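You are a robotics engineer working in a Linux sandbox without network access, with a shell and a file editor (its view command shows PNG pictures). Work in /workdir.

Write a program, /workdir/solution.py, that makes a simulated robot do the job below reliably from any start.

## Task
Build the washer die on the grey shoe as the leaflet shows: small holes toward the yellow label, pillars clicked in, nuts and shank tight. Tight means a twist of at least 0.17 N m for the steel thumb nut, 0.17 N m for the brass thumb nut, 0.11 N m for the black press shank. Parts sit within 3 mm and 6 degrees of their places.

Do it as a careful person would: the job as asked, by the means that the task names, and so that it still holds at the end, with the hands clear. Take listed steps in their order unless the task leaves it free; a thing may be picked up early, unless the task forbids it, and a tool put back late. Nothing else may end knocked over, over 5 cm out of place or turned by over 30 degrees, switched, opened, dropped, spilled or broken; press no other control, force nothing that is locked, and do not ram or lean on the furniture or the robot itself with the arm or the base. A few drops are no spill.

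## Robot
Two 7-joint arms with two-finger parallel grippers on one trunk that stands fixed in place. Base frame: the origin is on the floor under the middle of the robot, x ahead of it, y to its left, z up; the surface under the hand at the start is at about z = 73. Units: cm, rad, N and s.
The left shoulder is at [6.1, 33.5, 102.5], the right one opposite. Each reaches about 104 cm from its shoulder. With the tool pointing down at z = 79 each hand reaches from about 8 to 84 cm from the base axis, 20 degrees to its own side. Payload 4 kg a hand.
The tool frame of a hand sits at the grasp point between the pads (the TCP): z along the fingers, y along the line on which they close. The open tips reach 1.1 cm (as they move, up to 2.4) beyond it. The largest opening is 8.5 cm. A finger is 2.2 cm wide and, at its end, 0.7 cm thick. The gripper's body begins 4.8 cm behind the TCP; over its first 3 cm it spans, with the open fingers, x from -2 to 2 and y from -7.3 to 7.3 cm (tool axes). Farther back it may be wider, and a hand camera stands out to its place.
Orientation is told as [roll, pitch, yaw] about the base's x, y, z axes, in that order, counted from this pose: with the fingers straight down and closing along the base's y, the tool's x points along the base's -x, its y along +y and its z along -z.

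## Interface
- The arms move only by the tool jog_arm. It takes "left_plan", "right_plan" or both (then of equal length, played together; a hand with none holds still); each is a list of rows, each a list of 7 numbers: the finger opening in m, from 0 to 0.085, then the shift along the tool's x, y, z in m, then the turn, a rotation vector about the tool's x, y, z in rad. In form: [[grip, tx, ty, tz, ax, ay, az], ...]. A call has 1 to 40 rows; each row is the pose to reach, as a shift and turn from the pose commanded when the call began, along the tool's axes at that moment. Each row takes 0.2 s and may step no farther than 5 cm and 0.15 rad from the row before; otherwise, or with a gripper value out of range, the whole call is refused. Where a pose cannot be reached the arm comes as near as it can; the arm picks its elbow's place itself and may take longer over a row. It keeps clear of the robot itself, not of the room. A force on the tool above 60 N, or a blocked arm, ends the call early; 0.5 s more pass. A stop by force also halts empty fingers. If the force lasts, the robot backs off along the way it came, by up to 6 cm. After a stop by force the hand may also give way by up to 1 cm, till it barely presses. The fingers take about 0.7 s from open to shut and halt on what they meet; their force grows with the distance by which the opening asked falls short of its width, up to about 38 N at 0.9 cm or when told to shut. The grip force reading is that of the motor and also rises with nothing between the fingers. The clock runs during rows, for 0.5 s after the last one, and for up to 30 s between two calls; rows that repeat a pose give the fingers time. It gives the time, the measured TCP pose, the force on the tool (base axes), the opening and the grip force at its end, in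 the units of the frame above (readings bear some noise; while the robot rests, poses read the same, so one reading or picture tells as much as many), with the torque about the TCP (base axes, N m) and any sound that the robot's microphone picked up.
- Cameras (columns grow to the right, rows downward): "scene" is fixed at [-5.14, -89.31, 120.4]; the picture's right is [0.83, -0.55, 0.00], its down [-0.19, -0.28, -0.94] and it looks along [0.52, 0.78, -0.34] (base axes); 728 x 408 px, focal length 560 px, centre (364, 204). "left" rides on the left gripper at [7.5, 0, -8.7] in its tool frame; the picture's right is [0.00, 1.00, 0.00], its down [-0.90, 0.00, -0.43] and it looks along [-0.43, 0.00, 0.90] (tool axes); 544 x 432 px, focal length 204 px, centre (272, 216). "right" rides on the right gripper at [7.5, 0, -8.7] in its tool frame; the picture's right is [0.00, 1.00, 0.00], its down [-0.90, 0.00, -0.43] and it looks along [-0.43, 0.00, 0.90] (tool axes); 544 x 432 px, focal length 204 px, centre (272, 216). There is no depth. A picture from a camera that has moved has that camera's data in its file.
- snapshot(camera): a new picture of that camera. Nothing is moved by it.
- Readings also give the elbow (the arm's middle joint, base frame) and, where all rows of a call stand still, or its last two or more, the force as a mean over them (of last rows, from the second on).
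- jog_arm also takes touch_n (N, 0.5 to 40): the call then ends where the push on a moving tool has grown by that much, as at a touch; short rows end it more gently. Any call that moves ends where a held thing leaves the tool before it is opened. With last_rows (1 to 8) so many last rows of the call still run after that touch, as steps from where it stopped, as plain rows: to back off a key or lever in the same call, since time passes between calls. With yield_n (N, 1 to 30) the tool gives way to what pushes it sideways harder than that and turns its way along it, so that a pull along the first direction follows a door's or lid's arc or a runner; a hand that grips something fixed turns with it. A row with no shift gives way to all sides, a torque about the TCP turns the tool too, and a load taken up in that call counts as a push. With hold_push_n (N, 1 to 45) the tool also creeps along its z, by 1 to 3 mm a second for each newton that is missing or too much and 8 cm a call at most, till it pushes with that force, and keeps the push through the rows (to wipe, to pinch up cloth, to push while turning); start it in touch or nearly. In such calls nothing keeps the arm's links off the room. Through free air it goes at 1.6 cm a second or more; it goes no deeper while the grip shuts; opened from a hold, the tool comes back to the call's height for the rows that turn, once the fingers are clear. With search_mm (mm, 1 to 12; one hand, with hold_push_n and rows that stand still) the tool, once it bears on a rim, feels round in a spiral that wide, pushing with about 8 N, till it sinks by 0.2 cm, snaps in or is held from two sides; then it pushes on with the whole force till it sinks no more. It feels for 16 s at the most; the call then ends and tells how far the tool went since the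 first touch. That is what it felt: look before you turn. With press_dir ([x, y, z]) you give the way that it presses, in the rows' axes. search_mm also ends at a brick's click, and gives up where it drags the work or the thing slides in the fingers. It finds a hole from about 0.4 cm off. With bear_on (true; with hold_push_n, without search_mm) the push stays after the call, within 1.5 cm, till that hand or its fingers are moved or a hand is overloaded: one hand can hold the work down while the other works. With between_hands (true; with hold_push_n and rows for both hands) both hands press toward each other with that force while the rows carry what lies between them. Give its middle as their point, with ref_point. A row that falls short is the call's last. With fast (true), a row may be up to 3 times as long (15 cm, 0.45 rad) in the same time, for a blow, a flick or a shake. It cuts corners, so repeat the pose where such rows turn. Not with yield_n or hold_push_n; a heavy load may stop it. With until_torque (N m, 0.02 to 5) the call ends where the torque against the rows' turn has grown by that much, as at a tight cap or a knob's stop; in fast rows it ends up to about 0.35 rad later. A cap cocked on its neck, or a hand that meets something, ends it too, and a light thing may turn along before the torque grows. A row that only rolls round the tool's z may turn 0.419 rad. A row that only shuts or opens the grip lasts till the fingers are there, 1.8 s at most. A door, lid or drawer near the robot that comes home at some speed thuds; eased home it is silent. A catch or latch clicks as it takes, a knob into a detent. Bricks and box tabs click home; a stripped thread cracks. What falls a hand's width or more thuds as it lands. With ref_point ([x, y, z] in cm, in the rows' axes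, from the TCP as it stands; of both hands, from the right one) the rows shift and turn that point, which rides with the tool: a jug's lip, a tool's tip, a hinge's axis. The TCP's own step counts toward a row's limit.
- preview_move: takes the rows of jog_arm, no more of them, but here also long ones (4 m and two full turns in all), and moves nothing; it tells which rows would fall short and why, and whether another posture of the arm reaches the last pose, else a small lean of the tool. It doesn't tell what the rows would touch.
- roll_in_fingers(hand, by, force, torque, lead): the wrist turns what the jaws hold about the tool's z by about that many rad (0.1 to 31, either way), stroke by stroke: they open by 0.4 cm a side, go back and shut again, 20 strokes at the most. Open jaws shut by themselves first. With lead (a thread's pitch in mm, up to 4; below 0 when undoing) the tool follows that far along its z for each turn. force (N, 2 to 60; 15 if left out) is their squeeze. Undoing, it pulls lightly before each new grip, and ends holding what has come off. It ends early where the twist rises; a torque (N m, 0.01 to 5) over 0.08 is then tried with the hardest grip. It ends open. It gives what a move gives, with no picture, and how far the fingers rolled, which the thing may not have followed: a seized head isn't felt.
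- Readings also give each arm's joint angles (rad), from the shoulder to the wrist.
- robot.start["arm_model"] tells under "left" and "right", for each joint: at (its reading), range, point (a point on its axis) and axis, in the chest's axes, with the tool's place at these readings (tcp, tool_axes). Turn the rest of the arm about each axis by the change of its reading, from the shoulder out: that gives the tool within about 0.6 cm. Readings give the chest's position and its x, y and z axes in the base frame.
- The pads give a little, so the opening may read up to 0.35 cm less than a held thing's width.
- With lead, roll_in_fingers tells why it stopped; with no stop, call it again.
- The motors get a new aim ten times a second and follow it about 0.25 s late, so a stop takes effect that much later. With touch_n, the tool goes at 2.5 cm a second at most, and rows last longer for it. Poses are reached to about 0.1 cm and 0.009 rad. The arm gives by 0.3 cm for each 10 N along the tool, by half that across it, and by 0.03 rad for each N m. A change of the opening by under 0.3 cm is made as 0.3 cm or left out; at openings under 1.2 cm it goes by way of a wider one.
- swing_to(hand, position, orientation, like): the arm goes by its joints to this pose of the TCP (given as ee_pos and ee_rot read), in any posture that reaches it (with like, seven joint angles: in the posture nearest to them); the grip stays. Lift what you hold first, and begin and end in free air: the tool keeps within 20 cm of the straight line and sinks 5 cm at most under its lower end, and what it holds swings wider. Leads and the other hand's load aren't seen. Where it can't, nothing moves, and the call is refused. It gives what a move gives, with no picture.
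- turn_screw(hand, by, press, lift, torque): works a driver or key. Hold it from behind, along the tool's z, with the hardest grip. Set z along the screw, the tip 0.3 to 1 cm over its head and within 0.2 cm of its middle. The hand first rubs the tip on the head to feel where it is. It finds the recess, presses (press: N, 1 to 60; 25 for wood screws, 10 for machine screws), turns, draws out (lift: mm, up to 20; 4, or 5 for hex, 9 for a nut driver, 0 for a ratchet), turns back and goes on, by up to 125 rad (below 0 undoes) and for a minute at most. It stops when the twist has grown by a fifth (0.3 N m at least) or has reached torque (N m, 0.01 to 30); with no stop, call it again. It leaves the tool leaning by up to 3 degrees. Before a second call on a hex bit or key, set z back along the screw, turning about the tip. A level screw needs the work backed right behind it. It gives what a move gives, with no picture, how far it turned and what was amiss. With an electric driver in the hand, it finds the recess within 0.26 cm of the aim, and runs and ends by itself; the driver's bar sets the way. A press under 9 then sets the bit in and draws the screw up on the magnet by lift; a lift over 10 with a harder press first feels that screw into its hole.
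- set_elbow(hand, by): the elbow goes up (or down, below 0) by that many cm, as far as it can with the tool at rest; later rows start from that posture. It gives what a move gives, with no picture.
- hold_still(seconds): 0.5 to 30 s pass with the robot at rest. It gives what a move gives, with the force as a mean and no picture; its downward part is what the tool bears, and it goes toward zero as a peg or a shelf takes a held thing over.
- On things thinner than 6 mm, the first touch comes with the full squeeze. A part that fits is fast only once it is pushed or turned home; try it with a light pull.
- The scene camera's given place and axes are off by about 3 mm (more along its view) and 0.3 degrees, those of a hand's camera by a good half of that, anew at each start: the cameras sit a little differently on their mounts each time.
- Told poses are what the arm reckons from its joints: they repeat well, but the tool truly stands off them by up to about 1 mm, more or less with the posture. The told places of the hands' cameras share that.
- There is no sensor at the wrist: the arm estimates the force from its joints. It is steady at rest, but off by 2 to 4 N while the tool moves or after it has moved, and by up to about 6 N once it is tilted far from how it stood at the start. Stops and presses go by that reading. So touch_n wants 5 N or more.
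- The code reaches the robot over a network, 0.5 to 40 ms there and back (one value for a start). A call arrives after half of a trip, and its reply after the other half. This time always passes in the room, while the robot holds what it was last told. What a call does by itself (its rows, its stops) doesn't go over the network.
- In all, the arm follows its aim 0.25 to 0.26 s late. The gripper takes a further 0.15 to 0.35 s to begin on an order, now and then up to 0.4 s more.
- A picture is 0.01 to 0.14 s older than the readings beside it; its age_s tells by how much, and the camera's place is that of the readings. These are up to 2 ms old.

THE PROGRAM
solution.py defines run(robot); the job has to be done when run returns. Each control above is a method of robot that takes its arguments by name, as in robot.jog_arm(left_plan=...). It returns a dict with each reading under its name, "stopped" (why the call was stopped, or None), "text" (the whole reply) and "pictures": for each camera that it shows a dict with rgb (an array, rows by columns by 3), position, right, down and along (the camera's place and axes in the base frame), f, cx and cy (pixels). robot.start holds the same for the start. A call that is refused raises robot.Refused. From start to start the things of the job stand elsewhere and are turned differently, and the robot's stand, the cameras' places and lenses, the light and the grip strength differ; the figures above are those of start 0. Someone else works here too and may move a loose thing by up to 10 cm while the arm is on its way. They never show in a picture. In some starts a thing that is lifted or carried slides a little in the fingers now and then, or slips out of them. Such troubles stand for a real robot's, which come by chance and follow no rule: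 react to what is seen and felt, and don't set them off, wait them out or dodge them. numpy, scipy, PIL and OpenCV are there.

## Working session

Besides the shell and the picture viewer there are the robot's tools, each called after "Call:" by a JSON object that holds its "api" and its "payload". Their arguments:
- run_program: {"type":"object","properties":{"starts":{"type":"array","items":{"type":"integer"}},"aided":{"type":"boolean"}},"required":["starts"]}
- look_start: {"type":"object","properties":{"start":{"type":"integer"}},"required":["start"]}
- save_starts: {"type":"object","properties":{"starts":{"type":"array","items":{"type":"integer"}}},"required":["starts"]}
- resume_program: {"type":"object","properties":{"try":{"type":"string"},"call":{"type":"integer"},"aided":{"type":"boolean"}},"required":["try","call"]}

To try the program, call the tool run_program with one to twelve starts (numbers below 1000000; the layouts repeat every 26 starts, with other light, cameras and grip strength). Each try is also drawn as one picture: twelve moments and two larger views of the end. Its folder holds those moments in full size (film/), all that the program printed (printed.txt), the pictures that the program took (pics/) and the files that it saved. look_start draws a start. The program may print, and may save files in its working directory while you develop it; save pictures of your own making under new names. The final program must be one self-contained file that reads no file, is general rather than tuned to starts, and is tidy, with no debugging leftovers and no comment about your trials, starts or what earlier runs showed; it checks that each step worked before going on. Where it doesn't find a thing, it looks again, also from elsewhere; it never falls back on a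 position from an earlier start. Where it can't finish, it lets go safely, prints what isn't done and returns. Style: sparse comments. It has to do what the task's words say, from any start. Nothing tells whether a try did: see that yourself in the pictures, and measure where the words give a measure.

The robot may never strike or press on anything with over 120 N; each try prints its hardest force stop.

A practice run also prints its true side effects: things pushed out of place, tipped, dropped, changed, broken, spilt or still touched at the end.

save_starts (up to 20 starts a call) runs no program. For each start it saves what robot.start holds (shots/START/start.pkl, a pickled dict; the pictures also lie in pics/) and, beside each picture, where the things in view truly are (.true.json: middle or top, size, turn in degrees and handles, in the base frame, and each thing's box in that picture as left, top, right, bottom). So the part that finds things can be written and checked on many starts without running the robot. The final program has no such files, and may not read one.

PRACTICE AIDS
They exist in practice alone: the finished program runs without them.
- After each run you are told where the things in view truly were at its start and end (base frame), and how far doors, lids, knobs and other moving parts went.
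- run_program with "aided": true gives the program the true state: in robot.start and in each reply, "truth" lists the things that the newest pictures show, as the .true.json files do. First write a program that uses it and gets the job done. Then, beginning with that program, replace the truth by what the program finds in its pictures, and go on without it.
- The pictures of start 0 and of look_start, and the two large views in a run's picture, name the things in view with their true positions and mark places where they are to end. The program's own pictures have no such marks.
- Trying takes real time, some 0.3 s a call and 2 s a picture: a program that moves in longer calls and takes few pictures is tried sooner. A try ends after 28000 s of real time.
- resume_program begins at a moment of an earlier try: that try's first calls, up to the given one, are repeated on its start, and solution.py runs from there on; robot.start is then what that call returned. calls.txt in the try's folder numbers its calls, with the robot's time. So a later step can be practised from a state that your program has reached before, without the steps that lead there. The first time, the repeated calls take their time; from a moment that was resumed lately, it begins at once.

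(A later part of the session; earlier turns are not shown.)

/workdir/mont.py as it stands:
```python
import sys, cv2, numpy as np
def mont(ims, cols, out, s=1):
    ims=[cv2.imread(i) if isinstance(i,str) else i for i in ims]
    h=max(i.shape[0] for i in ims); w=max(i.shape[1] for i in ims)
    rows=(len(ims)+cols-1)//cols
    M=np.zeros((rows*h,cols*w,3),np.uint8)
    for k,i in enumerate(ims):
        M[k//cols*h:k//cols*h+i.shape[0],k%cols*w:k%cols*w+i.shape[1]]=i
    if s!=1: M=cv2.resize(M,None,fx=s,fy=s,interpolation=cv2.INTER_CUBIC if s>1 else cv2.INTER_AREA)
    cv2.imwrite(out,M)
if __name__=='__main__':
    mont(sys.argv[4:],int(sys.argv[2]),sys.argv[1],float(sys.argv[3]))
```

```bash
cd /workdir && ls runs; grep -v "^    #" runs/009_start8/log.txt | cut -c1-210 | tail -n +28 | head -150
```

```text
002_start1
003_start0
004_start0
005_start0
006_start1
006_start10
006_start11
006_start12
006_start2
006_start3
006_start4
006_start5
006_start6
006_start7
006_start8
006_start9
007_start0
008_start0
009_start0
009_start1
009_start8
009_start9
  <small punch [56.07  2.6  75.43] tilt 0 yaw 0.0 s 0.31>
  checkpoint 111
MOVE <die plate [45.97 -2.31 73.6 ] tilt 0 yaw -173.4 s 0.67> left seat cost 0.02 slant 0 across 0 low 0.2 play 1.8
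  seen <die plate [45.98 -2.31 73.6 ] tilt 0 yaw -173.4 s 0.59> moved [ 0.  0. -0.]
  gripped 5.4 off [ 0.02 -0.02  0.04]
  lowered: left 0.02 xy [-0.02 -0.02]
  checkpoint 128
MOVE <large die ring [ 95.63 -34.12  73.6 ] tilt 0 yaw -0.0 s 0.61> right <large die ring [48.  -4.  73.6] tilt 0 yaw 150.0 s 0.00> cost 3.19 slant 0.68 across 0.5 low 0.55 play 1.8
  seen <large die ring [ 95.69 -34.18  73.6 ] tilt 0 yaw 15.0 s 0.64> moved [ 0.06 -0.06 -0.  ]
  gripped 2.44 off [0.04 0.01 0.  ]
  set <large die ring [47.99 -4.01 73.56] tilt 0 yaw 149.7 s 0.00> [-0.01 -0.02 -0.04]
  checkpoint 149
MOVE <large die ring [47.99 -4.01 73.6 ] tilt 0 yaw 150.0 s 1.00> right seat cost 0.24 slant 0 across 0 low 0.55 play 1.8
  seen <large die ring [48.05 -4.08 73.6 ] tilt 0 yaw -105.0 s 0.67> moved [ 0.06 -0.07 -0.  ]
  gripped 2.48 off [-0.01  0.04 -0.01]
  lowered: left 0.82 xy [0.04 0.01]
  checkpoint 168
MOVE <small die ring [ 83.82 -42.86  73.6 ] tilt 0 yaw -0.0 s 0.69> right <small die ring [48.  -4.  73.6] tilt 0 yaw -165.0 s 0.00> cost 2.76 slant 0.25 across 0 low 0.18 play 1.8
  seen <small die ring [ 83.75 -42.86  73.6 ] tilt 0 yaw -15.0 s 0.84> moved [-0.07  0.   -0.  ]
  gripped 1.59 off [ 0.02  0.07 -0.  ]
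  set <small die ring [47.99 -3.99 73.56] tilt 0 yaw -164.8 s 0.00> [-0.02  0.02 -0.04]
  checkpoint 187
MOVE <small die ring [47.99 -3.99 73.6 ] tilt 0 yaw -165.0 s 1.00> right seat cost 0.24 slant 0 across 0 low 0.55 play 1.8
  seen <small die ring [48.01 -3.96 73.6 ] tilt 0 yaw 15.0 s 0.72> moved [ 0.02  0.03 -0.  ]
  gripped 1.59 off [ 0.   -0.01  0.03]
  lowered: left 1.18 xy [0.04 0.02]
  searched: left 0.74 xy [0.01 0.03]
  checkpoint 206
MOVE <stripper plate [52.8  26.96 73.5 ] tilt 0 yaw 149.0 s 0.84> left seat cost 0.22 slant 0 across 0 low 0.2 play 1.8
  seen <stripper plate [52.75 26.99 73.5 ] tilt 0 yaw 149.0 s 0.86> moved [-0.05  0.03 -0.  ]
TROUBLE the fingers did not close on the stripper plate
search 15 [<stripper plate [48.85 34.85 73.5 ] tilt 0 yaw 150.8 s 0.81>] missing []
MOVE <stripper plate [48.85 34.85 73.5 ] tilt 0 yaw 150.8 s 0.81> left seat cost 0.02 slant 0 across 0 low 0.2 play 1.8
  seen <stripper plate [48.86 34.86 73.5 ] tilt 0 yaw 150.7 s 0.85> moved [ 0.01  0.01 -0.  ]
  gripped 5.4 off [ 0.04  0.02 -0.05]
  lowered: left -0.03 xy [0.01 0.  ]
  checkpoint 241
MOVE <steel thumb nut [ 61.55 -30.46  74.6 ] tilt 0 yaw -0.0 s 0.74> right seat cost 0.21 slant 0 across 0 low 0.35 play 1.8
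  seen <steel thumb nut [ 61.56 -30.48  74.6 ] tilt 0 yaw 105.0 s 0.69> moved [ 0.01 -0.02 -0.  ]
  gripped 2.36 off [-0.02 -0.   -0.01]
  lowered: left 0.74 xy [-0. -0.]
  searched: left 0.69 xy [-0.02  0.01]
  rolled: left 0.32
  rolled: left 0.03
  rolled: left -0.14
  checkpoint 264
MOVE <steel thumb nut [79.53 -5.69 73.7 ] tilt 0 yaw -0.0 s 0.80> right <steel thumb nut [48.  -4.  73.7] tilt 0 yaw -165.0 s 0.00> cost 2.31 slant 0.25 across 0 low 0.35 play 1.8
  seen <steel thumb nut [79.58 -5.75 73.7 ] tilt 0 yaw 15.0 s 0.77> moved [ 0.05 -0.06 -0.  ]
  gripped 2.36 off [-0.02  0.   -0.02]
  set <steel thumb nut [48.02 -4.01 73.7 ] tilt 0 yaw -165.0 s 0.00> [ 0.02 -0.01  0.  ]
  checkpoint 280
MOVE <steel thumb nut [48.02 -4.01 73.7 ] tilt 0 yaw -165.0 s 1.00> right seat cost 0.02 slant 0 across 0 low 0.35 play 1.8
  seen <steel thumb nut [48.03 -3.95 73.7 ] tilt 0 yaw -165.0 s 0.59> moved [ 0.01  0.06 -0.  ]
  gripped 2.36 off [ 0.01 -0.02 -0.01]
  lowered: left 0.74 xy [-0.04 -0.06]
  searched: left 0.6 xy [-0.03 -0.1 ]
  rolled: left 0.46
  rolled: left 0.06
  rolled: left 0.02
  checkpoint 302
MOVE <guide pillar [ 75.06 -19.95  78.9 ] tilt 0 yaw -0.6 s 0.46> right seat cost 1.14 slant 0.25 across 0.5 low 6.5 play 1.8
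  seen <guide pillar [ 75.25 -19.82  78.9 ] tilt 0 yaw 60.0 s 0.26> moved [0.19 0.13 0.  ]
  gripped 1.59 off [ 0.02  0.02 -0.01]
  lowered: left 1.59 xy [ 0.08 -0.04]
  searched: left 1.58 xy [ 0.74 -0.81]
  lowered: left 1.57 xy [ 0.5  -0.92]
  searched: left 1.59 xy [ 1.5  -1.29]
  lowered: left 1.57 xy [ 1.33 -1.29]
  searched: left 1.57 xy [ 1.33 -1.25]
  lowered: left 1.56 xy [ 1.29 -1.28]
  searched: left 1.55 xy [ 1.31 -1.29]
TROUBLE the guide pillar did not go in
  set <guide pillar [48.05 -3.98 77.95] tilt 0 yaw -180.0 s 0.00> [ 0.04  0.02 -0.05]
MOVE <guide pillar [48.07 -3.98 78.  ] tilt 0 yaw 180.0 s 1.00> right seat cost 0.02 slant 0 across 0 low 6.5 play 1.8
  seen <guide pillar [48.3  -4.05 78.  ] tilt 0 yaw 15.0 s 0.47> moved [ 0.23 -0.07 -0.  ]
  gripped 1.59 off [ 0.03 -0.01 -0.05]
  lowered: left 1.61 xy [0.05 0.02]
  searched: left 0.14 xy [-0.24 -0.37]
  push touch 0.12
  pushed 0.01
  checkpoint 363
MOVE <guide pillar [ 75.07 -25.01  78.9 ] tilt 0 yaw 0.5 s 0.50> right seat cost 1.14 slant 0.25 across 0.5 low 6.5 play 1.8
  seen <guide pillar [ 75.02 -25.14  78.9 ] tilt 0 yaw 60.0 s 0.55> moved [-0.05 -0.13 -0.  ]
  gripped 1.56 off [ 0.02  0.01 -0.03]
  lowered: left 1.59 xy [ 0.07 -0.01]
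  searched: left 0.13 xy [ 0.18 -0.23]
  push touch 0.01
  pushed -0.13
  checkpoint 387
MOVE <die spring [ 73.6  -12.55  75.  ] tilt 0 yaw 0.0 s 0.83> right seat cost 2.02 slant 0.25 across 0.5 low 2.1 play 1.8
  seen <die spring [ 73.55 -12.68  75.  ] tilt 0 yaw 60.0 s 0.74> moved [-0.04 -0.13 -0.  ]
  gripped 2.52 off [ 0.03 -0.04  0.  ]
  lowered: left -0.01 xy [-0.01 -0.07]
  checkpoint 403
MOVE <die spring [72.13 -5.49 75.  ] tilt 0 yaw 0.0 s 0.79> right seat cost 2.6 slant -0.25 across -0.5 low 2.1 play 1.8
  seen <die spring [72.16 -5.53 75.  ] tilt 0 yaw -120.0 s 0.73> moved [ 0.03 -0.04 -0.  ]
  gripped 2.56 off [ 0.04 -0.01 -0.02]
  lowered: left 0.01 xy [ 0.02 -0.01]
  checkpoint 420
MOVE <guide bush [ 68.4  -48.46  74.97] tilt 0 yaw -0.0 s 0.72> right seat cost 1.47 slant 0 across 0 low 1.6 play 1.8
  seen <guide bush [ 68.32 -48.41  74.97] tilt 0 yaw 120.0 s 0.75> moved [-0.08  0.05  0.  ]
  gripped 2.28 off [-0.01 -0.03 -0.  ]
  lowered: left -0.01 xy [0.02 0.03]
  checkpoint 436
MOVE <guide bush [ 74.45 -46.15  74.97] tilt 0 yaw 0.0 s 0.71> right seat cost 2.59 slant 0.25 across 0.5 low 1.6 play 1.8
  seen <guide bush [ 74.49 -46.26  74.97] tilt 0 yaw -75.0 s 0.67> moved [ 0.04 -0.11 -0.  ]
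  gripped 2.24 off [-0.06  0.01  0.03]
TROUBLE the right arm cannot go there: it found no way there; nothing moved
  set <guide bush [48.01 -3.96 74.95] tilt 0 yaw -179.7 s 0.00> [ 0.01  0.03 -0.02]
MOVE <guide bush [48.01 -3.96 74.96] tilt 0 yaw 180.0 s 1.00> left seat cost 1.67 slant 0 across 0 low 1.6 play 1.8
  seen <guide bush [48.12 -3.94 74.96] tilt 0 yaw 90.0 s 0.81> moved [ 0.1   0.02 -0.  ]
  gripped 2.24 off [-0.07 -0.    0.  ]
  lowered: left -0.0 xy [-0.02 -0.03]
  checkpoint 474
MOVE <punch plate [76.45 24.71 75.1 ] tilt 0 yaw -89.8 s 0.76> left <punch plate [48.  38.  75.1] tilt 0 yaw -150.0 s 0.00> cost 1.86 slant 0.2 across 0 low 0.2 play 1.1
  seen <punch plate [76.43 24.71 75.1 ] tilt 0 yaw -89.8 s 0.75> moved [-0.02 -0.   -0.  ]
  gripped 5.4 off [ 0.03 -0.03 -0.01]
  set <punch plate [48.04 37.97 75.08] tilt 0 yaw -149.8 s 0.00> [ 0.04 -0.03 -0.02]
  checkpoint 489
MOVE <punch plate [48.04 37.98 75.1 ] tilt 0 yaw -150.0 s 1.00> left seat cost 0.03 slant 0 across 0 low 0.2 play 1.8
  seen <punch plate [48.08 37.99 75.1 ] tilt 0 yaw -149.9 s 0.71> moved [ 0.04  0.01 -0.  ]
  gripped 5.4 off [ 0.04 -0.02 -0.03]
  lowered: left 0.2 xy [-0.01 -0.02]
  checkpoint 508
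MOVE <large punch [ 88.01 -32.18  75.42] tilt 0 yaw -0.0 s 0.55> right <large punch [48.   -4.   75.42] tilt 0 yaw -90.0 s 0.00> cost 2.58 slant 0.5 across 0.5 low 3.9 play 1.8
  seen <large punch [ 88.06 -32.23  75.42] tilt 0 yaw 30.0 s 0.62> moved [ 0.06 -0.05 -0.  ]
  gripped 2.4 off [-0.01 -0.01 -0.  ]
  set <large punch [48.04 -4.03 75.4 ] tilt 0 yaw -90.3 s 0.00> [ 0.06 -0.02 -0.03]
  checkpoint 528
MOVE <large punch [48.03 -4.03 75.42] tilt 0 yaw -90.0 s 1.00> right seat cost 0.62 slant 0 across 0 low 3.9 play 1.8
  seen <large punch [48.06 -3.94 75.42] tilt 0 yaw 105.0 s 0.55> moved [ 0.03  0.09 -0.  ]
  gripped 2.36 off [ 0.   -0.01  0.03]
  lowered: left 0.81 xy [ 0.02 -0.01]
  checkpoint 545
MOVE <small punch [56.07  2.6  75.43] tilt 0 yaw 0.0 s 0.31> right seat cost 2.07 slant 0 across 0 low 3.9 play 1.8
  seen <small punch [56.06  2.6  75.43] tilt 0 yaw 0.0 s 0.53> moved [-0.02 -0.   -0.  ]
  gripped 1.48 off [-0.04  0.04 -0.02]
  lowered: left 0.74 xy [0.04 0.06]
  checkpoint 563
MOVE <spacer plate [49.19 14.81 73.4 ] tilt 0 yaw 94.1 s 0.77> right seat cost 0.89 slant 0 across 0 low 0.16 play 1.8
  seen <spacer plate [49.18 14.8  73.4 ] tilt 0 yaw 94.0 s 0.71> moved [-0.01 -0.01 -0.  ]
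  gripped 5.4 off [-0.02  0.05 -0.02]
  lowered: left 0.2 xy [ 0.08 -0.01]
  checkpoint 582
MOVE <top plate [68.14 25.77 73.6 ] tilt 0 yaw 91.9 s 0.86> left seat cost 0.21 slant 0 across 0 low 0.2 play 1.8
  seen <top plate [68.1  25.78 73.6 ] tilt 0 yaw -88.1 s 0.89> moved [-0.04  0.01  0.  ]
  gripped 5.4 off [-0.01 -0.01 -0.02]
  lowered: left 0.19 xy [0.03 0.05]
  checkpoint 602
MOVE <brass thumb nut [ 43.01 -13.02  73.7 ] tilt 0 yaw 0.0 s 0.78> left seat cost 0.01 slant 0 across 0 low 0.5 play 1.8
```

```bash
cd /workdir && cat a4.py a7.py an.py; grep -n "roll_" runs/009_start8/log.txt | cut -c1-330
```

```text
from an import *
BASE={LARGE_RING:DIE,SMALL_RING:DIE,LARGE_PUNCH:HOLDER,SMALL_PUNCH:HOLDER,SHANK:TOP,BRASS_NUT:TOP,STEEL_NUT:STRIPPER,SPACER:HOLDER,TOP:HOLDER}
ims=[]
for name in ('009_start9','009_start0','009_start8'):
    r=Run(name); k=0
    for x in r.notes:
        if x[0] in('hold','stuck'):
            th=unpack(x[6]); things=[unpack(t) for t in x[8]]; v=r.view(x[1],x[5]); R=x[4]
            if th.kind is STRIPPER:
                k+=1
                if k>3: continue
            h=fit(th.copy(),[v],(),(5,3,2,1.5,1.5),(.3,.15,.02),(.002,.05,.004),R)
            d=(h.middle-th.middle)@R; w=Rotation.from_matrix(h.R@th.R.T).as_rotvec()@R
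            t=r.truth(x[1],th); e=(t['centre']-th.middle)@R if t else np.zeros(3)+9
            if abs(e).max()>2: e=e*np.nan
            for t_ in things:
                if t_.fitted and t_.kind in (HOLDER,SPACER,TOP): t_.t[2]+=.2
            base=[t for t in things if t.kind is BASE.get(th.kind,SHOE)][0]
            s=''
            if np.linalg.norm(base.t[:2]-th.t[:2])<8.5:
                b=fit(base.copy(),[v],[o for o in things if o is not base]+[h],(3,2,1.5,1.5),(.2,.2,0),(0,0,.01))
                at=vec(*th.t[:2],base.t[2]); db=(b.world(base.local(at))-at)@R
                s=f'base {db[:2]} yaw {np.degrees(b.yaw-base.yaw):.2f} agr {agreement(b,[v],things+[h]):.2f} rel {((h.t-th.t)@R-db)[:2]}'
            print(name[-1],x[1],x[2][0],th.kind.name[:11].ljust(11),'d',d,'true',e[:2],'spin',np.degrees(w).round(1),'agr %.2f'%agreement(h,[v]),s)
            if th.kind in (PILLAR,LARGE_PUNCH,SMALL_PUNCH,SHANK,BUSH,SPRING) and name[-1]=='8': ims.append(draw(v,[h],60,2.5,str(x[1])))
mont(ims,6,'v/a.png')
from an import *
ims=[]
for name in ('009_start9','009_start0','009_start8'):
    r=Run(name)
    for x in r.notes:
        if x[0]=='seated':
            things=[unpack(t) for t in x[8]]; v=r.view(x[1],x[5]); R=x[4]
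            for t_ in things:
                if t_.fitted: t_.t[2]+={HOLDER:.2,SPACER:.2,TOP:.2,BRASS_NUT:.2,SHANK:.2,LARGE_PUNCH:.58,SMALL_PUNCH:.58}.get(t_.kind,0)
            th=things[-1]; others=things[:-1]
            h=fit(th.copy(),[v],others,(4,3,2,1.5),(.06,.06,.3),(.05,.05,.01))
            t=r.truth(x[1],th); e=(t['centre']-th.middle) if t else np.zeros(3)+9
            print(name[-1],x[1],th.kind.name[:11].ljust(11),'d',h.middle-th.middle,'tilt %.1f'%np.degrees(h.tilt),'agr %.2f'%agreement(h,[v],others),'like %.2f'%likeness(h,[v],others),'n',len(seen_edges(h,v,others)[0]),'true',e if abs(e).max()<2 else '',t and t['tilt'])
            if name[-1]=='8' or x[1] in(151,175,168,199): ims.append(draw(v,[h],50,3,str(x[1]),others=others,at=h.world(UP*h.kind.height)))
mont(ims,6,'v/a.png')
import sys,glob,pickle,time
for f in sorted(glob.glob('/workdir/src/[a-y]*.py'))+['/workdir/src/z_dbg.py']: exec(compile(open(f).read(),f,'exec'))
from mont import mont
from PIL import Image
NM={'steel die plate':DIE,'small die ring':SMALL_RING,'large die ring':LARGE_RING,'blue stripper plate':STRIPPER,'long punch plate':HOLDER,'green spacer plate':SPACER,'red top plate':TOP,'small round punch':SMALL_PUNCH,'large round punch':LARGE_PUNCH,'yellow die spring':SPRING,'brass guide bush':BUSH,'steel thumb nut':STEEL_NUT,'brass thumb nut':BRASS_NUT,'guide pillar':PILLAR,'black press shank':SHANK,'press shank':SHANK}
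class Run:
    def __init__(s,name):
        s.dir=f'/workdir/runs/{name}'; s.notes=read_notes(s.dir); s.vn={x[1]:x for x in s.notes if x[0]=='view'}
        s.files=sorted(glob.glob(s.dir+'/pics/*.png')); s.files=[f for f in s.files if not os.path.basename(f).startswith('000')]
        s.order=sorted(s.vn)
    def view(s,n,mount,blind=True):
        x=s.vn[n]; pic=dict(x[4]); pic['rgb']=np.array(Image.open(s.files[s.order.index(n)]).convert('RGB'))
        rows,columns=np.indices(pic['rgb'].shape[:2])
        v=View(pic,mount,((rows>240)&(np.abs(columns-pic['cx'])>8*x[3]-1))|(rows>345) if blind else None); v.n=n
        return v
    def truth(s,n,thing):
        T=[t for t in s.vn[n][5] or [] if NM.get(t['name']) is thing.kind]
        return min(T,key=lambda t:np.linalg.norm(t['centre']-thing.middle)) if T else None
def draw(v,objs,half=40,k=4,lab='',at=None,others=()):
    uv0=v.project(objs[0].middle if at is None else at); M=np.array([[k,0,-k*(uv0[0]-half)],[0,k,-k*(uv0[1]-half)]])
    im=cv2.warpAffine(v.rgb[...,::-1].copy(),M,(int(2*half*k),int(2*half*k)),flags=cv2.INTER_CUBIC)
    for o,c in zip(objs,[(255,0,255),(0,255,0),(255,255,0),(0,255,255)]*9):
        for q in v.project(seen_edges(o,v,others)[0])@M[:,:2].T+M[:,2]: cv2.circle(im,(int(round(q[0])),int(round(q[1]))),1,c,-1)
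    cv2.putText(im,lab,(2,12),0,.45,(0,255,0)); return im
327:    #258 961s r roll_ {'by': 30, 'lead': 1.25, 'torque': 0.24} [62.25  2.99 80.46] F [ 1.2  1.1 -0.6] w 3.52 0.1 fingers rolled: 16.406 | strokes: 6
329:    #259 1068s r roll_ {'by': 30, 'lead': 1.25, 'torque': 0.24} [62.24  3.   80.17] F [-0.8  1.3 -2.9] w 3.52 0.0 fingers rolled: 15.882 | strokes: 6
331:    #260 1132s r roll_ {'by': 30, 'lead': 1.25, 'torque': 0.24} [62.22  3.   80.  ] F [-0.9  1.6 -2.1] w 3.52 0.1 fingers rolled: 5.166 | strokes: 4 | stopped: the twist at the wrist rose to the torque asked for
379:    #296 1373s r roll_ {'by': 30, 'lead': 1.25, 'torque': 0.24} [62.25 -4.98 80.6 ] F [-0.5  1.2 -4.6] w 3.52 0.0 fingers rolled: 13.614 | strokes: 5
381:    #297 1503s r roll_ {'by': 30, 'lead': 1.25, 'torque': 0.24} [62.2 -5.  80.2] F [-0.9  2.1 -1.5] w 3.52 0.0 fingers rolled: 15.708 | strokes: 6
383:    #298 1597s r roll_ {'by': 30, 'lead': 1.25, 'torque': 0.24} [62.3  -5.07 80.16] F [ 1.2  1.6 -1.6] w 3.52 0.0 fingers rolled: 8.308 | strokes: 5 | stopped: the twist at the wrist rose to the torque asked for
810:    #625 3533s l roll_ {'by': 30, 'lead': 1.25, 'torque': 0.24} [62.21  3.18 86.35] F [-0.3 -0.9 -0.8] w 3.52 0.0 fingers rolled: 14.661 | strokes: 6
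812:    #626 3831s l roll_ {'by': 30, 'lead': 1.25, 'torque': 0.24} [62.16  3.13 86.19] F [ 1.5 -1.2 -0.7] w 3.52 0.1 fingers rolled: 15.708 | strokes: 6
814:    #627 4035s l roll_ {'by': 30, 'lead': 1.25, 'torque': 0.24} [62.09  3.24 86.1 ] F [ 0.  -0.2 -1.8] w 3.52 0.1 fingers rolled: 7.4 | strokes: 5 | stopped: the twist at the wrist rose to the torque asked for
853:    #655 4608s r roll_ {'by': 30, 'lead': 1.25, 'torque': 0.24} [62.19 -4.98 86.33] F [ 0.1  5.1 -3.2] w 3.52 0.0 fingers rolled: 13.614 | strokes: 5
855:    #656 4850s r roll_ {'by': 30, 'lead': 1.25, 'torque': 0.24} [62.08 -4.85 86.15] F [ 1.4  2.9 -2. ] w 3.52 0.1 fingers rolled: 15.708 | strokes: 6
857:    #657 5000s r roll_ {'by': 30, 'lead': 1.25, 'torque': 0.24} [62.17 -4.93 86.04] F [ 0.6  2.3 -0.7] w 3.52 0.1 fingers rolled: 8.29 | strokes: 5 | stopped: the twist at the wrist rose to the torque asked for
907:    #695 5385s r roll_ {'by': 30, 'lead': 1.25, 'torque': 0.16} [62.16 -1.05 87.65] F [-0.3  3.5 -0.2] w 3.76 0.0 fingers rolled: 16.232 | strokes: 6
909:    #696 5467s r roll_ {'by': 30, 'lead': 1.25, 'torque': 0.16} [62.21 -1.02 87.56] F [-0.4  2.8  0.1] w 3.8 0.0 fingers rolled: 2.182 | strokes: 3 | stopped: the twist at the wrist rose to the torque asked for
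```

```bash
cd /workdir && python3 a4.py; python3 a7.py; sed -n '/MOVE <punch plate \[48/,/checkpoint 508/p' runs/009_start8/log.txt | cut -c1-200;  sed -n '/MOVE <guide pillar \[ 75.07/,/checkpoint 387/p' runs/009_start8/log.txt | cut -c1-260; cat runs/009_start8/printed.txt | head -20
```

```text
9 122 l die plate   d [ 0.02 -0.02  0.  ] true [ 0.11 -0.02] spin [ 0.  -0.1  0. ] agr 0.69 base [-0.08 -0.11] yaw -0.03 agr 0.71 rel [0.1  0.09]
9 143 r large die r d [ 0.   -0.04  0.  ] true [0.09 0.13] spin [-0.  -2.3 -0. ] agr 0.54 base [-0.12 -0.14] yaw 0.14 agr 0.61 rel [0.1 0.1]
9 164 r small die r d [-0.07 -0.11  0.  ] true [0.05 0.11] spin [-0.  -2.4 -0. ] agr 0.32 base [-0.01 -0.05] yaw -0.08 agr 0.73 rel [-0.08 -0.06]
9 185 r stripper pl d [-0.05 -0.04 -0.01] true [ 0.   -0.13] spin [ 0.  -1.2 -0.1] agr 0.76 base [0.09 0.01] yaw 0.16 agr 0.65 rel [-0.15 -0.05]
9 199 r stripper pl d [-0.34 -0.03 -0.01] true [-0.35 -0.12] spin [ 0.  -4.1 -0.1] agr 0.70 base [ 0.05 -0.01] yaw 0.03 agr 0.56 rel [-0.42 -0.02]
9 204 r stripper pl d [-0.04  0.05 -0.  ] true [-0.48 -0.01] spin [ 0.   1.4 -0. ] agr 0.23 
0 119 r die plate   d [0.04 0.02 0.  ] true [-0.01  0.08] spin [-0.   0.   0.1] agr 0.65 base [ 0.01 -0.03] yaw 0.07 agr 0.61 rel [0.03 0.05]
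0 139 r large die r d [-0. -0.  0.] true [-0.02  0.01] spin [-0.  -1.4 -0. ] agr 0.49 base [-0.05 -0.02] yaw -0.20 agr 0.61 rel [0.04 0.02]
0 160 r small die r d [-0.06 -0.    0.  ] true [0.06 0.  ] spin [ 0.   0.8 -0. ] agr 0.22 base [-0.04  0.04] yaw -0.05 agr 0.73 rel [-0.01 -0.04]
0 182 l stripper pl d [-0.04  0.01  0.  ] true [-0.    0.01] spin [ 0.  -0.4  0.1] agr 0.75 base [0.02 0.02] yaw 0.04 agr 0.71 rel [-0.06 -0.01]
0 211 r steel thumb d [-0.05 -0.02  0.  ] true [0.01 0.05] spin [ 0.  -0.3 -0. ] agr 0.79 base [0.14 0.06] yaw 0.32 agr 0.24 rel [-0.19 -0.08]
0 248 r steel thumb d [-0.07 -0.01  0.  ] true [nan nan] spin [ 0. -3.  0.] agr 0.42 base [0.02 0.05] yaw 0.05 agr 0.70 rel [-0.12 -0.06]
0 271 r guide pilla d [-0.05 -0.02 -0.  ] true [nan nan] spin [ 0.   0.4 -0. ] agr 0.31 base [-0.1   0.06] yaw 0.14 agr 0.50 rel [ 0.08 -0.07]
0 295 r guide pilla d [-0.15 -0.03 -0.  ] true [-0.19 -0.05] spin [ 0.   0.7 -0. ] agr 0.72 base [0.02 0.01] yaw 0.15 agr 0.57 rel [-0.1  -0.04]
0 319 r die spring  d [-0.05 -0.02 -0.  ] true [0.01 0.01] spin [-0.  -3.7  0. ] agr 0.46 base [-0.01  0.03] yaw 0.04 agr 0.38 rel [-0.17 -0.05]
0 338 r die spring  d [-0.2   0.01  0.  ] true [-0.12 -0.04] spin [ 0.  -3.9  0. ] agr 0.61 base [-0.05  0.02] yaw -0.22 agr 0.34 rel [-0.29 -0.01]
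0 358 r guide bush  d [-0.04  0.03 -0.  ] true [0.02 0.06] spin [-0.  -4.1 -0. ] agr 0.56 base [-0.13  0.08] yaw 0.00 agr 0.48 rel [-0.05 -0.05]
0 379 l guide bush  d [ 0.01 -0.    0.  ] true [0.09 0.  ] spin [ 0.   1.1 -0. ] agr 0.54 base [-0.09  0.02] yaw -0.19 agr 0.51 rel [ 0.13 -0.02]
0 395 l punch plate d [-0.04 -0.    0.  ] true [-0.09  0.  ] spin [ 0.  -0.4 -0.1] agr 0.67 base [-0.02  0.  ] yaw -0.01 agr 0.10 rel [-0.04 -0.01]
0 410 l punch plate d [ 0.01 -0.   -0.04] true [-0.01 -0.03] spin [ 0.  -2.7  0. ] agr 0.55 base [0.04 0.07] yaw 0.38 agr 0.50 rel [-0.13 -0.08]
8 121 l die plate   d [-0.   -0.04 -0.  ] true [-0.02 -0.04] spin [ 0.  -0.9  0.1] agr 0.61 base [ 0.02 -0.05] yaw -0.03 agr 0.60 rel [-0.03  0.01]
8 145 r large die r d [-0. -0.  0.] true [0.04 0.08] spin [ 0.   1.6 -0. ] agr 0.65 
8 161 r large die r d [0.02 0.   0.  ] true [ 0.04 -0.06] spin [ 0.  -2.3 -0. ] agr 0.48 base [-0.01  0.09] yaw 0.12 agr 0.61 rel [ 0.01 -0.08]
8 183 r small die r d [-0.09  0.04  0.  ] true [-0.11 -0.04] spin [-0.   0.6  0. ] agr 0.36 
8 198 r small die r d [ 0.   -0.01  0.  ] true [ 0.03 -0.01] spin [-0.   0.4 -0. ] agr 0.26 base [-0.    0.03] yaw 0.14 agr 0.70 rel [ 0.01 -0.04]
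8 234 l stripper pl d [-0.05  0.01  0.01] true [-0.03  0.04] spin [ 0.  -0.2  0. ] agr 0.66 base [ 0. -0.] yaw 0.08 agr 0.62 rel [-0.05  0.01]
8 253 r steel thumb d [-0.02 -0.01  0.  ] true [0.01 0.01] spin [-0. -1. -0.] agr 0.54 base [ 0.06 -0.06] yaw -0.09 agr 0.84 rel [-0.09  0.05]
8 276 r steel thumb d [-0.01 -0.04  0.  ] true [nan nan] spin [ 0.   2.5 -0. ] agr 0.54 
8 291 r steel thumb d [-0.06 -0.05  0.  ] true [nan nan] spin [-0.  0. -0.] agr 0.64 base [ 0.03 -0.08] yaw -0.03 agr 0.53 rel [-0.09  0.03]
8 314 r guide pilla d [ 0.21 -0.02 -0.  ] true [0.31 0.05] spin [-0.   0.7  0. ] agr 0.46 base [ 0.01 -0.07] yaw -0.13 agr 0.48 rel [0.26 0.05]
8 328 r guide pilla d [-0.09 -0.03 -0.  ] true [0.25 0.06] spin [-0. -3.  0.] agr 0.46 base [ 0.04 -0.01] yaw -0.04 agr 0.44 rel [-0.38 -0.01]
8 334 r guide pilla d [ 0.2  -0.01 -0.  ] true [ 0.24 -0.  ] spin [ 0.   1.7 -0. ] agr 0.45 
8 349 r guide pilla d [-0.08  0.01 -0.  ] true [-0.06  0.11] spin [0.  0.1 0. ] agr 0.60 base [ 0.01 -0.02] yaw -0.13 agr 0.54 rel [-0.08  0.03]
8 374 r guide pilla d [-0.13 -0.01 -0.  ] true [nan nan] spin [ 0.  -0.4 -0. ] agr 0.53 base [0.03 0.01] yaw -0.30 agr 0.47 rel [-0.19 -0.02]
8 397 r die spring  d [-0.16 -0.05  0.  ] true [-0.09  0.01] spin [ 0.  -1.8 -0. ] agr 0.40 base [ 0.03 -0.03] yaw -0.27 agr 0.39 rel [-0.25 -0.02]
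8 413 r die spring  d [-0.03  0.01  0.  ] true [ 0.03 -0.06] spin [ 0.  -2.3  0. ] agr 0.57 base [ 0.01 -0.03] yaw 0.08 agr 0.34 rel [-0.12  0.04]
8 430 r guide bush  d [ 0.02 -0.04  0.  ] true [0.08 0.04] spin [ 0.   1.9 -0. ] agr 0.69 base [ 0.   -0.01] yaw 0.08 agr 0.53 rel [ 0.08 -0.03]
8 448 r guide bush  d [ 0.01 -0.03  0.  ] true [ 0.05 -0.05] spin [ 0.   2.5 -0. ] agr 0.74 
8 467 l guide bush  d [-0.06  0.01  0.  ] true [0.02 0.04] spin [-0.   0.9  0. ] agr 0.66 base [-0.    0.05] yaw -0.24 agr 0.39 rel [-0.02 -0.05]
8 485 l punch plate d [-0.01 -0.01  0.01] true [0.01 0.01] spin [ 0.  -0.1  0. ] agr 0.60 
8 501 l punch plate d [0.02 0.01 0.01] true [ 0.03 -0.06] spin [ 0.  -0.5  0. ] agr 0.62 base [0.02 0.02] yaw -0.03 agr -0.04 rel [-0.02 -0.01]
8 524 r large punch d [ 0.02 -0.01  0.01] true [ 0.1  -0.01] spin [-0.  -1.7  0. ] agr 0.54 
8 539 r large punch d [-0.04  0.01  0.  ] true [-0.   -0.01] spin [-0.   1.3  0. ] agr 0.24 base [-0.05  0.07] yaw -0.07 agr 0.76 rel [ 0.07 -0.06]
8 557 r small punch d [-0.07 -0.03  0.  ] true [ 0.   -0.04] spin [-0.  -1.3 -0. ] agr 0.47 base [-0.07 -0.01] yaw -0.11 agr 0.64 rel [-0.06 -0.02]
8 575 r spacer plat d [-0.03 -0.03  0.01] true [-0.06  0.07] spin [-0. -0. -0.] agr 0.73 base [-0.02 -0.08] yaw -0.06 agr 0.76 rel [-0.02  0.06]
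8 595 l top plate   d [-0.01  0.03 -0.02] true [-0.02  0.04] spin [-0.   0.1 -0.1] agr 0.87 base [-0.01  0.03] yaw -0.12 agr 0.96 rel [-0.   -0.01]
8 614 l brass thumb d [-0.03 -0.05  0.  ] true [nan nan] spin [-0.  -0.4 -0. ] agr 0.60 base [-0.03 -0.03] yaw 0.15 agr 0.90 rel [-0.01 -0.02]
8 644 r brass thumb d [ 0.02 -0.03  0.  ] true [-0.04  0.09] spin [-0. -1. -0.] agr 0.58 base [-0.05 -0.09] yaw 0.36 agr 0.82 rel [0.06 0.05]
8 675 r press shank d [ 0.03 -0.03 -0.  ] true [nan nan] spin [ 0.   3.1 -0. ] agr 0.47 
8 690 r press shank d [ 0.03 -0.03 -0.  ] true [nan nan] spin [ 0.  -0.8  0. ] agr 0.55 base [-0.   -0.06] yaw 0.03 agr 0.75 rel [-0.01  0.03]
9 129 die plate   d [-0.05  0.01  0.04] tilt 0.3 agr 0.75 like 0.75 n 167 true [-0.08  0.08 -0.  ] 0
9 151 large die r d [ 0.02 -0.04  0.02] tilt 2.2 agr 0.41 like 0.41 n 83 true [-0.18 -0.22  0.6 ] 35
9 175 small die r d [ 0.09 -0.01  0.07] tilt 1.0 agr 0.20 like 0.20 n 44 true [-1.28 -0.51  1.2 ] 0
0 126 die plate   d [-0.01  0.04  0.01] tilt 0.3 agr 0.70 like 0.70 n 167 true [-0.01  0.09  0.  ] 0
0 147 large die r d [-0.05 -0.04  0.  ] tilt 0.8 agr 0.67 like 0.67 n 83 true [-0.01 -0.01  0.  ] 0
0 168 small die r d [ 0.02  0.03 -0.07] tilt 0.8 agr 0.18 like 0.18 n 45 true [-0.01  0.09  0.9 ] 24
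0 199 stripper pl d [ 0.07 -0.05  0.44] tilt 2.0 agr 0.85 like 0.85 n 145 true [ 0.09 -0.01  0.4 ] 2
0 222 steel thumb d [-0.02  0.01  0.06] tilt 1.9 agr 0.77 like 0.77 n 72 true [-0.01 -0.01  0.  ] 0
0 259 steel thumb d [-0.01  0.    0.03] tilt 2.0 agr 0.76 like 0.76 n 71 true  0
0 284 guide pilla d [-0.    0.01  0.01] tilt 0.4 agr 0.38 like 0.38 n 89 true  0
0 308 guide pilla d [-0.02 -0.02 -0.07] tilt 0.3 agr 0.81 like 0.81 n 89 true [-0.01 -0.01  0.  ] 0
0 326 die spring  d [ 0.01  0.01 -0.  ] tilt 4.2 agr 0.69 like 0.69 n 84 true [-0.01 -0.01 -0.  ] 0
0 345 die spring  d [-0.03  0.01  0.1 ] tilt 4.3 agr 0.66 like 0.66 n 84 true [-0.11  0.09  0.  ] 0
0 364 guide bush  d [-0.04 -0.   -0.03] tilt 3.5 agr 0.47 like 0.47 n 133 true [-0.01 -0.01  0.03] 0
0 385 guide bush  d [-0.01 -0.04 -0.12] tilt 1.7 agr 0.71 like 0.71 n 135 true [-0.01 -0.01  0.04] 0
8 128 die plate   d [-0.01 -0.02  0.  ] tilt 0.1 agr 0.75 like 0.75 n 165 true [-0.05 -0.04  0.  ] 0
8 168 large die r d [ 0.04 -0.03 -0.05] tilt 0.7 agr 0.72 like 0.72 n 83 true [-0.05  0.06 -0.  ] 0
8 206 small die r d [ 0.02  0.   -0.11] tilt 0.2 agr 0.77 like 0.77 n 43 true [-0.05  0.07  0.  ] 0
8 241 stripper pl d [ 0.02 -0.02  0.03] tilt 0.3 agr 0.82 like 0.82 n 144 true [-0.05 -0.04  0.  ] 0
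8 264 steel thumb d [ 0.02 -0.01 -0.02] tilt 2.6 agr 0.69 like 0.69 n 72 true [-0.05 -0.04 -0.  ] 0
8 302 steel thumb d [ 0.01 -0.01 -0.01] tilt 2.5 agr 0.72 like 0.72 n 71 true  0
8 363 guide pilla d [ 0.02  0.01 -0.04] tilt 0.3 agr 0.39 like 0.39 n 89 true [-0.06 -0.03  0.  ] 0
8 387 guide pilla d [ 0.03  0.   -0.  ] tilt 0.7 agr 0.42 like 0.42 n 105 true  0
8 403 die spring  d [0.05 0.04 0.17] tilt 2.2 agr 0.57 like 0.57 n 86 true [-0.05  0.06 -0.  ] 0
8 420 die spring  d [ 0.04 -0.01  0.03] tilt 1.3 agr 0.68 like 0.68 n 77 true [-0.06 -0.04  0.  ] 0
8 436 guide bush  d [ 0.02  0.01 -0.13] tilt 1.9 agr 0.60 like 0.60 n 136 true [-0.06 -0.04  0.04] 0
8 474 guide bush  d [-0.05  0.01 -0.17] tilt 1.4 agr 0.61 like 0.61 n 135 true [-0.05 -0.04  0.03] 0
8 508 punch plate d [ 0.   -0.04 -0.01] tilt 0.5 agr 0.73 like 0.73 n 236 true [-0.05 -0.04  0.  ] 0
8 545 large punch d [ 0.   -0.01 -0.13] tilt 0.7 agr 0.54 like 0.54 n 60 true [-0.05  0.06 -0.07] 0
8 563 small punch d [0.02 0.   0.1 ] tilt 0.8 agr 0.58 like 0.58 n 48 true [ 0.05  0.07 -0.06] 0
8 582 spacer plat d [ 0.06 -0.04 -0.17] tilt 2.4 agr 0.60 like 0.60 n 129 true [0.05 0.06 0.  ] 0
8 602 top plate   d [0.05 0.04 0.01] tilt 0.3 agr 0.84 like 0.84 n 201 true [0.05 0.06 0.  ] 0
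8 631 brass thumb d [ 0.01  0.01 -0.  ] tilt 1.8 agr 0.71 like 0.71 n 71 true  0
8 661 brass thumb d [-0.01 -0.    0.03] tilt 1.9 agr 0.65 like 0.65 n 72 true [-0.16  0.06  0.  ] 0
8 700 press shank d [-0.   -0.08 -0.04] tilt 0.9 agr 0.78 like 0.78 n 72 true  None
MOVE <punch plate [48.04 37.98 75.1 ] tilt 0 yaw -150.0 s 1.00> left seat cost 0.03 slant 0 across 0 low 0.2 play 1.8
    #490 2381s l jog_a  [48.39 38.19 77.21] F [-0.1 -0.7 -1.5] w 8.48 0.0 
    #491 2382s l jog_a  [48.35 38.2  77.74] F [-0.1 -1.1 -1.7] w 8.48 0.0 
    #492 2384s l swing  [48.01 38.   81.77] F [ 0.5 -0.2 -2.2] w 8.48 0.0 
    #493 look left [54.37 41.49 90.26]
  seen <punch plate [48.08 37.99 75.1 ] tilt 0 yaw -149.9 s 0.71> moved [ 0.04  0.01 -0.  ]
    #494 2386s l jog_a  [48.07 37.96 79.89] F [ 0.2 -1.  -0.7] w 7.21 0.0 
    #495 2389s l jog_a {'touch_n': 6} [48.11 38.   75.14] F [ 0.4 -1.   0. ] w 7.21 0.0 
    #496 2394s l jog_a  [48.1  38.02 75.24] F [-0.4 -0.2  3.3] w 5.4 42.2 
  gripped 5.4 off [ 0.04 -0.02 -0.03]
    #497 2398s l jog_a  [48.07 38.   77.72] F [-1.5 -1.5 -5.1] w 5.4 43.3 
    #498 2401s l jog_a  [48.03 37.97 82.41] F [-0.2 -1.8 -5.3] w 5.4 42.7 
    #499 2409s l swing  [47.47 20.76 85.35] F [-1.1  0.  -5.1] w 5.4 42.8 
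    #500 2419s l swing  [62.26 -0.89 88.31] F [ 0.5 -1.2 -5.6] w 5.4 42.4 
    #501 look left [62.35  6.39 96.8 ]
    #502 2422s l jog_a  [62.24 -0.91 86.28] F [ 0.3 -0.3 -4.8] w 5.4 43.0 
    #503 2440s l jog_a {'touch_n': 6} [62.25 -0.96 82.05] F [-0.1 -0.2 -3.8] w 5.4 43.0 stopped in row 20 (left hand): touch
    #504 2446s l jog_a {'touch_n': 6} [62.24 -0.95 82.04] F [ 0.  -0.2 -3.7] w 5.4 42.8 stopped in row 3 (left hand): touch
  lowered: left 0.2 xy [-0.01 -0.02]
    #505 2450s l jog_a  [62.24 -0.95 82.05] F [ 0.   0.  -1.7] w 6.4 0.1 
    #506 2451s l jog_a  [62.18 -0.93 84.02] F [ 0.1  0.3 -1.5] w 6.36 0.1 
    #507 2453s l jog_a  [62.28 -0.95 86.04] F [-0.2 -0.9 -0.9] w 8.53 0.0 
    #508 look left [62.36  6.31 94.56]
  checkpoint 508
MOVE <guide pillar [ 75.07 -25.01  78.9 ] tilt 0 yaw 0.5 s 0.50> right seat cost 1.14 slant 0.25 across 0.5 low 6.5 play 1.8
    #364 1902s r jog_a  [62.15 -8.96 87.82] F [ 0.4  1.7 -1.1] w 5.64 0.1 
    #365 1905s r swing  [ 75.03 -25.06  89.54] F [-1.9  3.6 -3.2] w 5.64 0.0 
    #366 look right [ 70.28 -33.3   96.4 ]
  seen <guide pillar [ 75.02 -25.14  78.9 ] tilt 0 yaw 60.0 s 0.55> moved [-0.05 -0.13 -0.  ]
    #367 1907s r jog_a  [ 74.97 -25.17  87.24] F [ 0.3  2.2 -1.6] w 3.44 0.1 
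    #368 1910s r jog_a {'touch_n': 6} [ 74.97 -25.19  83.04] F [ 0.7  1.  -1.8] w 3.44 0.1 
    #369 1913s r jog_a  [ 74.97 -25.19  83.03] F [ 0.8  0.9 -1.8] w 1.56 43.0 
  gripped 1.56 off [ 0.02  0.01 -0.03]
    #370 1915s r jog_a  [ 75.03 -25.19  85.54] F [-1.3  2.4 -5.6] w 1.56 43.0 
    #371 1917s r jog_a  [ 74.95 -25.14  89.35] F [-1.2  3.3 -5. ] w 1.56 42.6 
    #372 1921s r swing  [62.26  6.96 89.32] F [-2.2  2.1 -5.6] w 1.56 42.7 
    #373 1923s r jog_a  [62.25  6.94 86.88] F [-0.8  4.5 -5.4] w 1.56 43.6 
    #374 look right [62.15 -2.62 93.67]
    #375 1925s r jog_a  [62.29  6.95 84.85] F [-0.8  3.1 -3.9] w 1.56 43.3 
    #376 1929s r jog_a {'touch_n': 6} [62.33  6.98 84.32] F [-0.5  2.5 -2.6] w 1.56 42.9 stopped in row 6 (right hand): touch
    #377 1931s r jog_a {'touch_n': 6} [62.32  6.96 84.32] F [-0.8  3.1 -2.7] w 1.56 43.2 stopped in row 4 (right hand): touch
  lowered: left 1.59 xy [ 0.07 -0.01]
    #378 1941s r jog_a {'hold_push_n': 10, 'search_mm': 4} [62.43  6.74 82.86] F [-1.6  3.1 -3.1] w 1.56 43.5 the right tool went since the first touch: [0.11, -0.2, -1.47] | stopped in row 3 (right hand): it sank and bears again, or is held from two sides; th
  searched: left 0.13 xy [ 0.18 -0.23]
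    #379 1943s r jog_a  [62.42  6.74 82.85] F [-1.4  3.  -3.1] w 2.48 0.1 
    #380 1945s r jog_a  [62.49  6.77 87.34] F [ 0.8  3.9 -4. ] w 2.48 0.0 
    #381 1947s r jog_a  [62.43  6.71 87.35] F [ 0.6  4.  -3.8] w 0.0 34.9 
    #382 1948s r jog_a  [62.26  6.39 87.15] F [-0.6  3.2 -2.6] w 0.0 34.5 
    #383 1951s r jog_a {'touch_n': 6} [62.36  6.43 86.21] F [0.  3.  1.9] w 0.0 32.9 
  push touch 0.01
    #384 1956s r jog_a {'hold_push_n': 45} [62.39  6.47 86.07] F [-15.1  -8.6  44.9] w 0.0 33.0 heard: snap
  pushed -0.13
    #385 1958s r jog_a  [62.36  6.45 86.09] F [-2.4  0.9  8.3] w 0.0 33.0 
    #386 1960s r jog_a  [62.31  6.41 87.22] F [-0.7  2.8 -2.5] w 8.53 0.0 
    #387 look right [62.35 -3.17 94.  ]
  checkpoint 387
```

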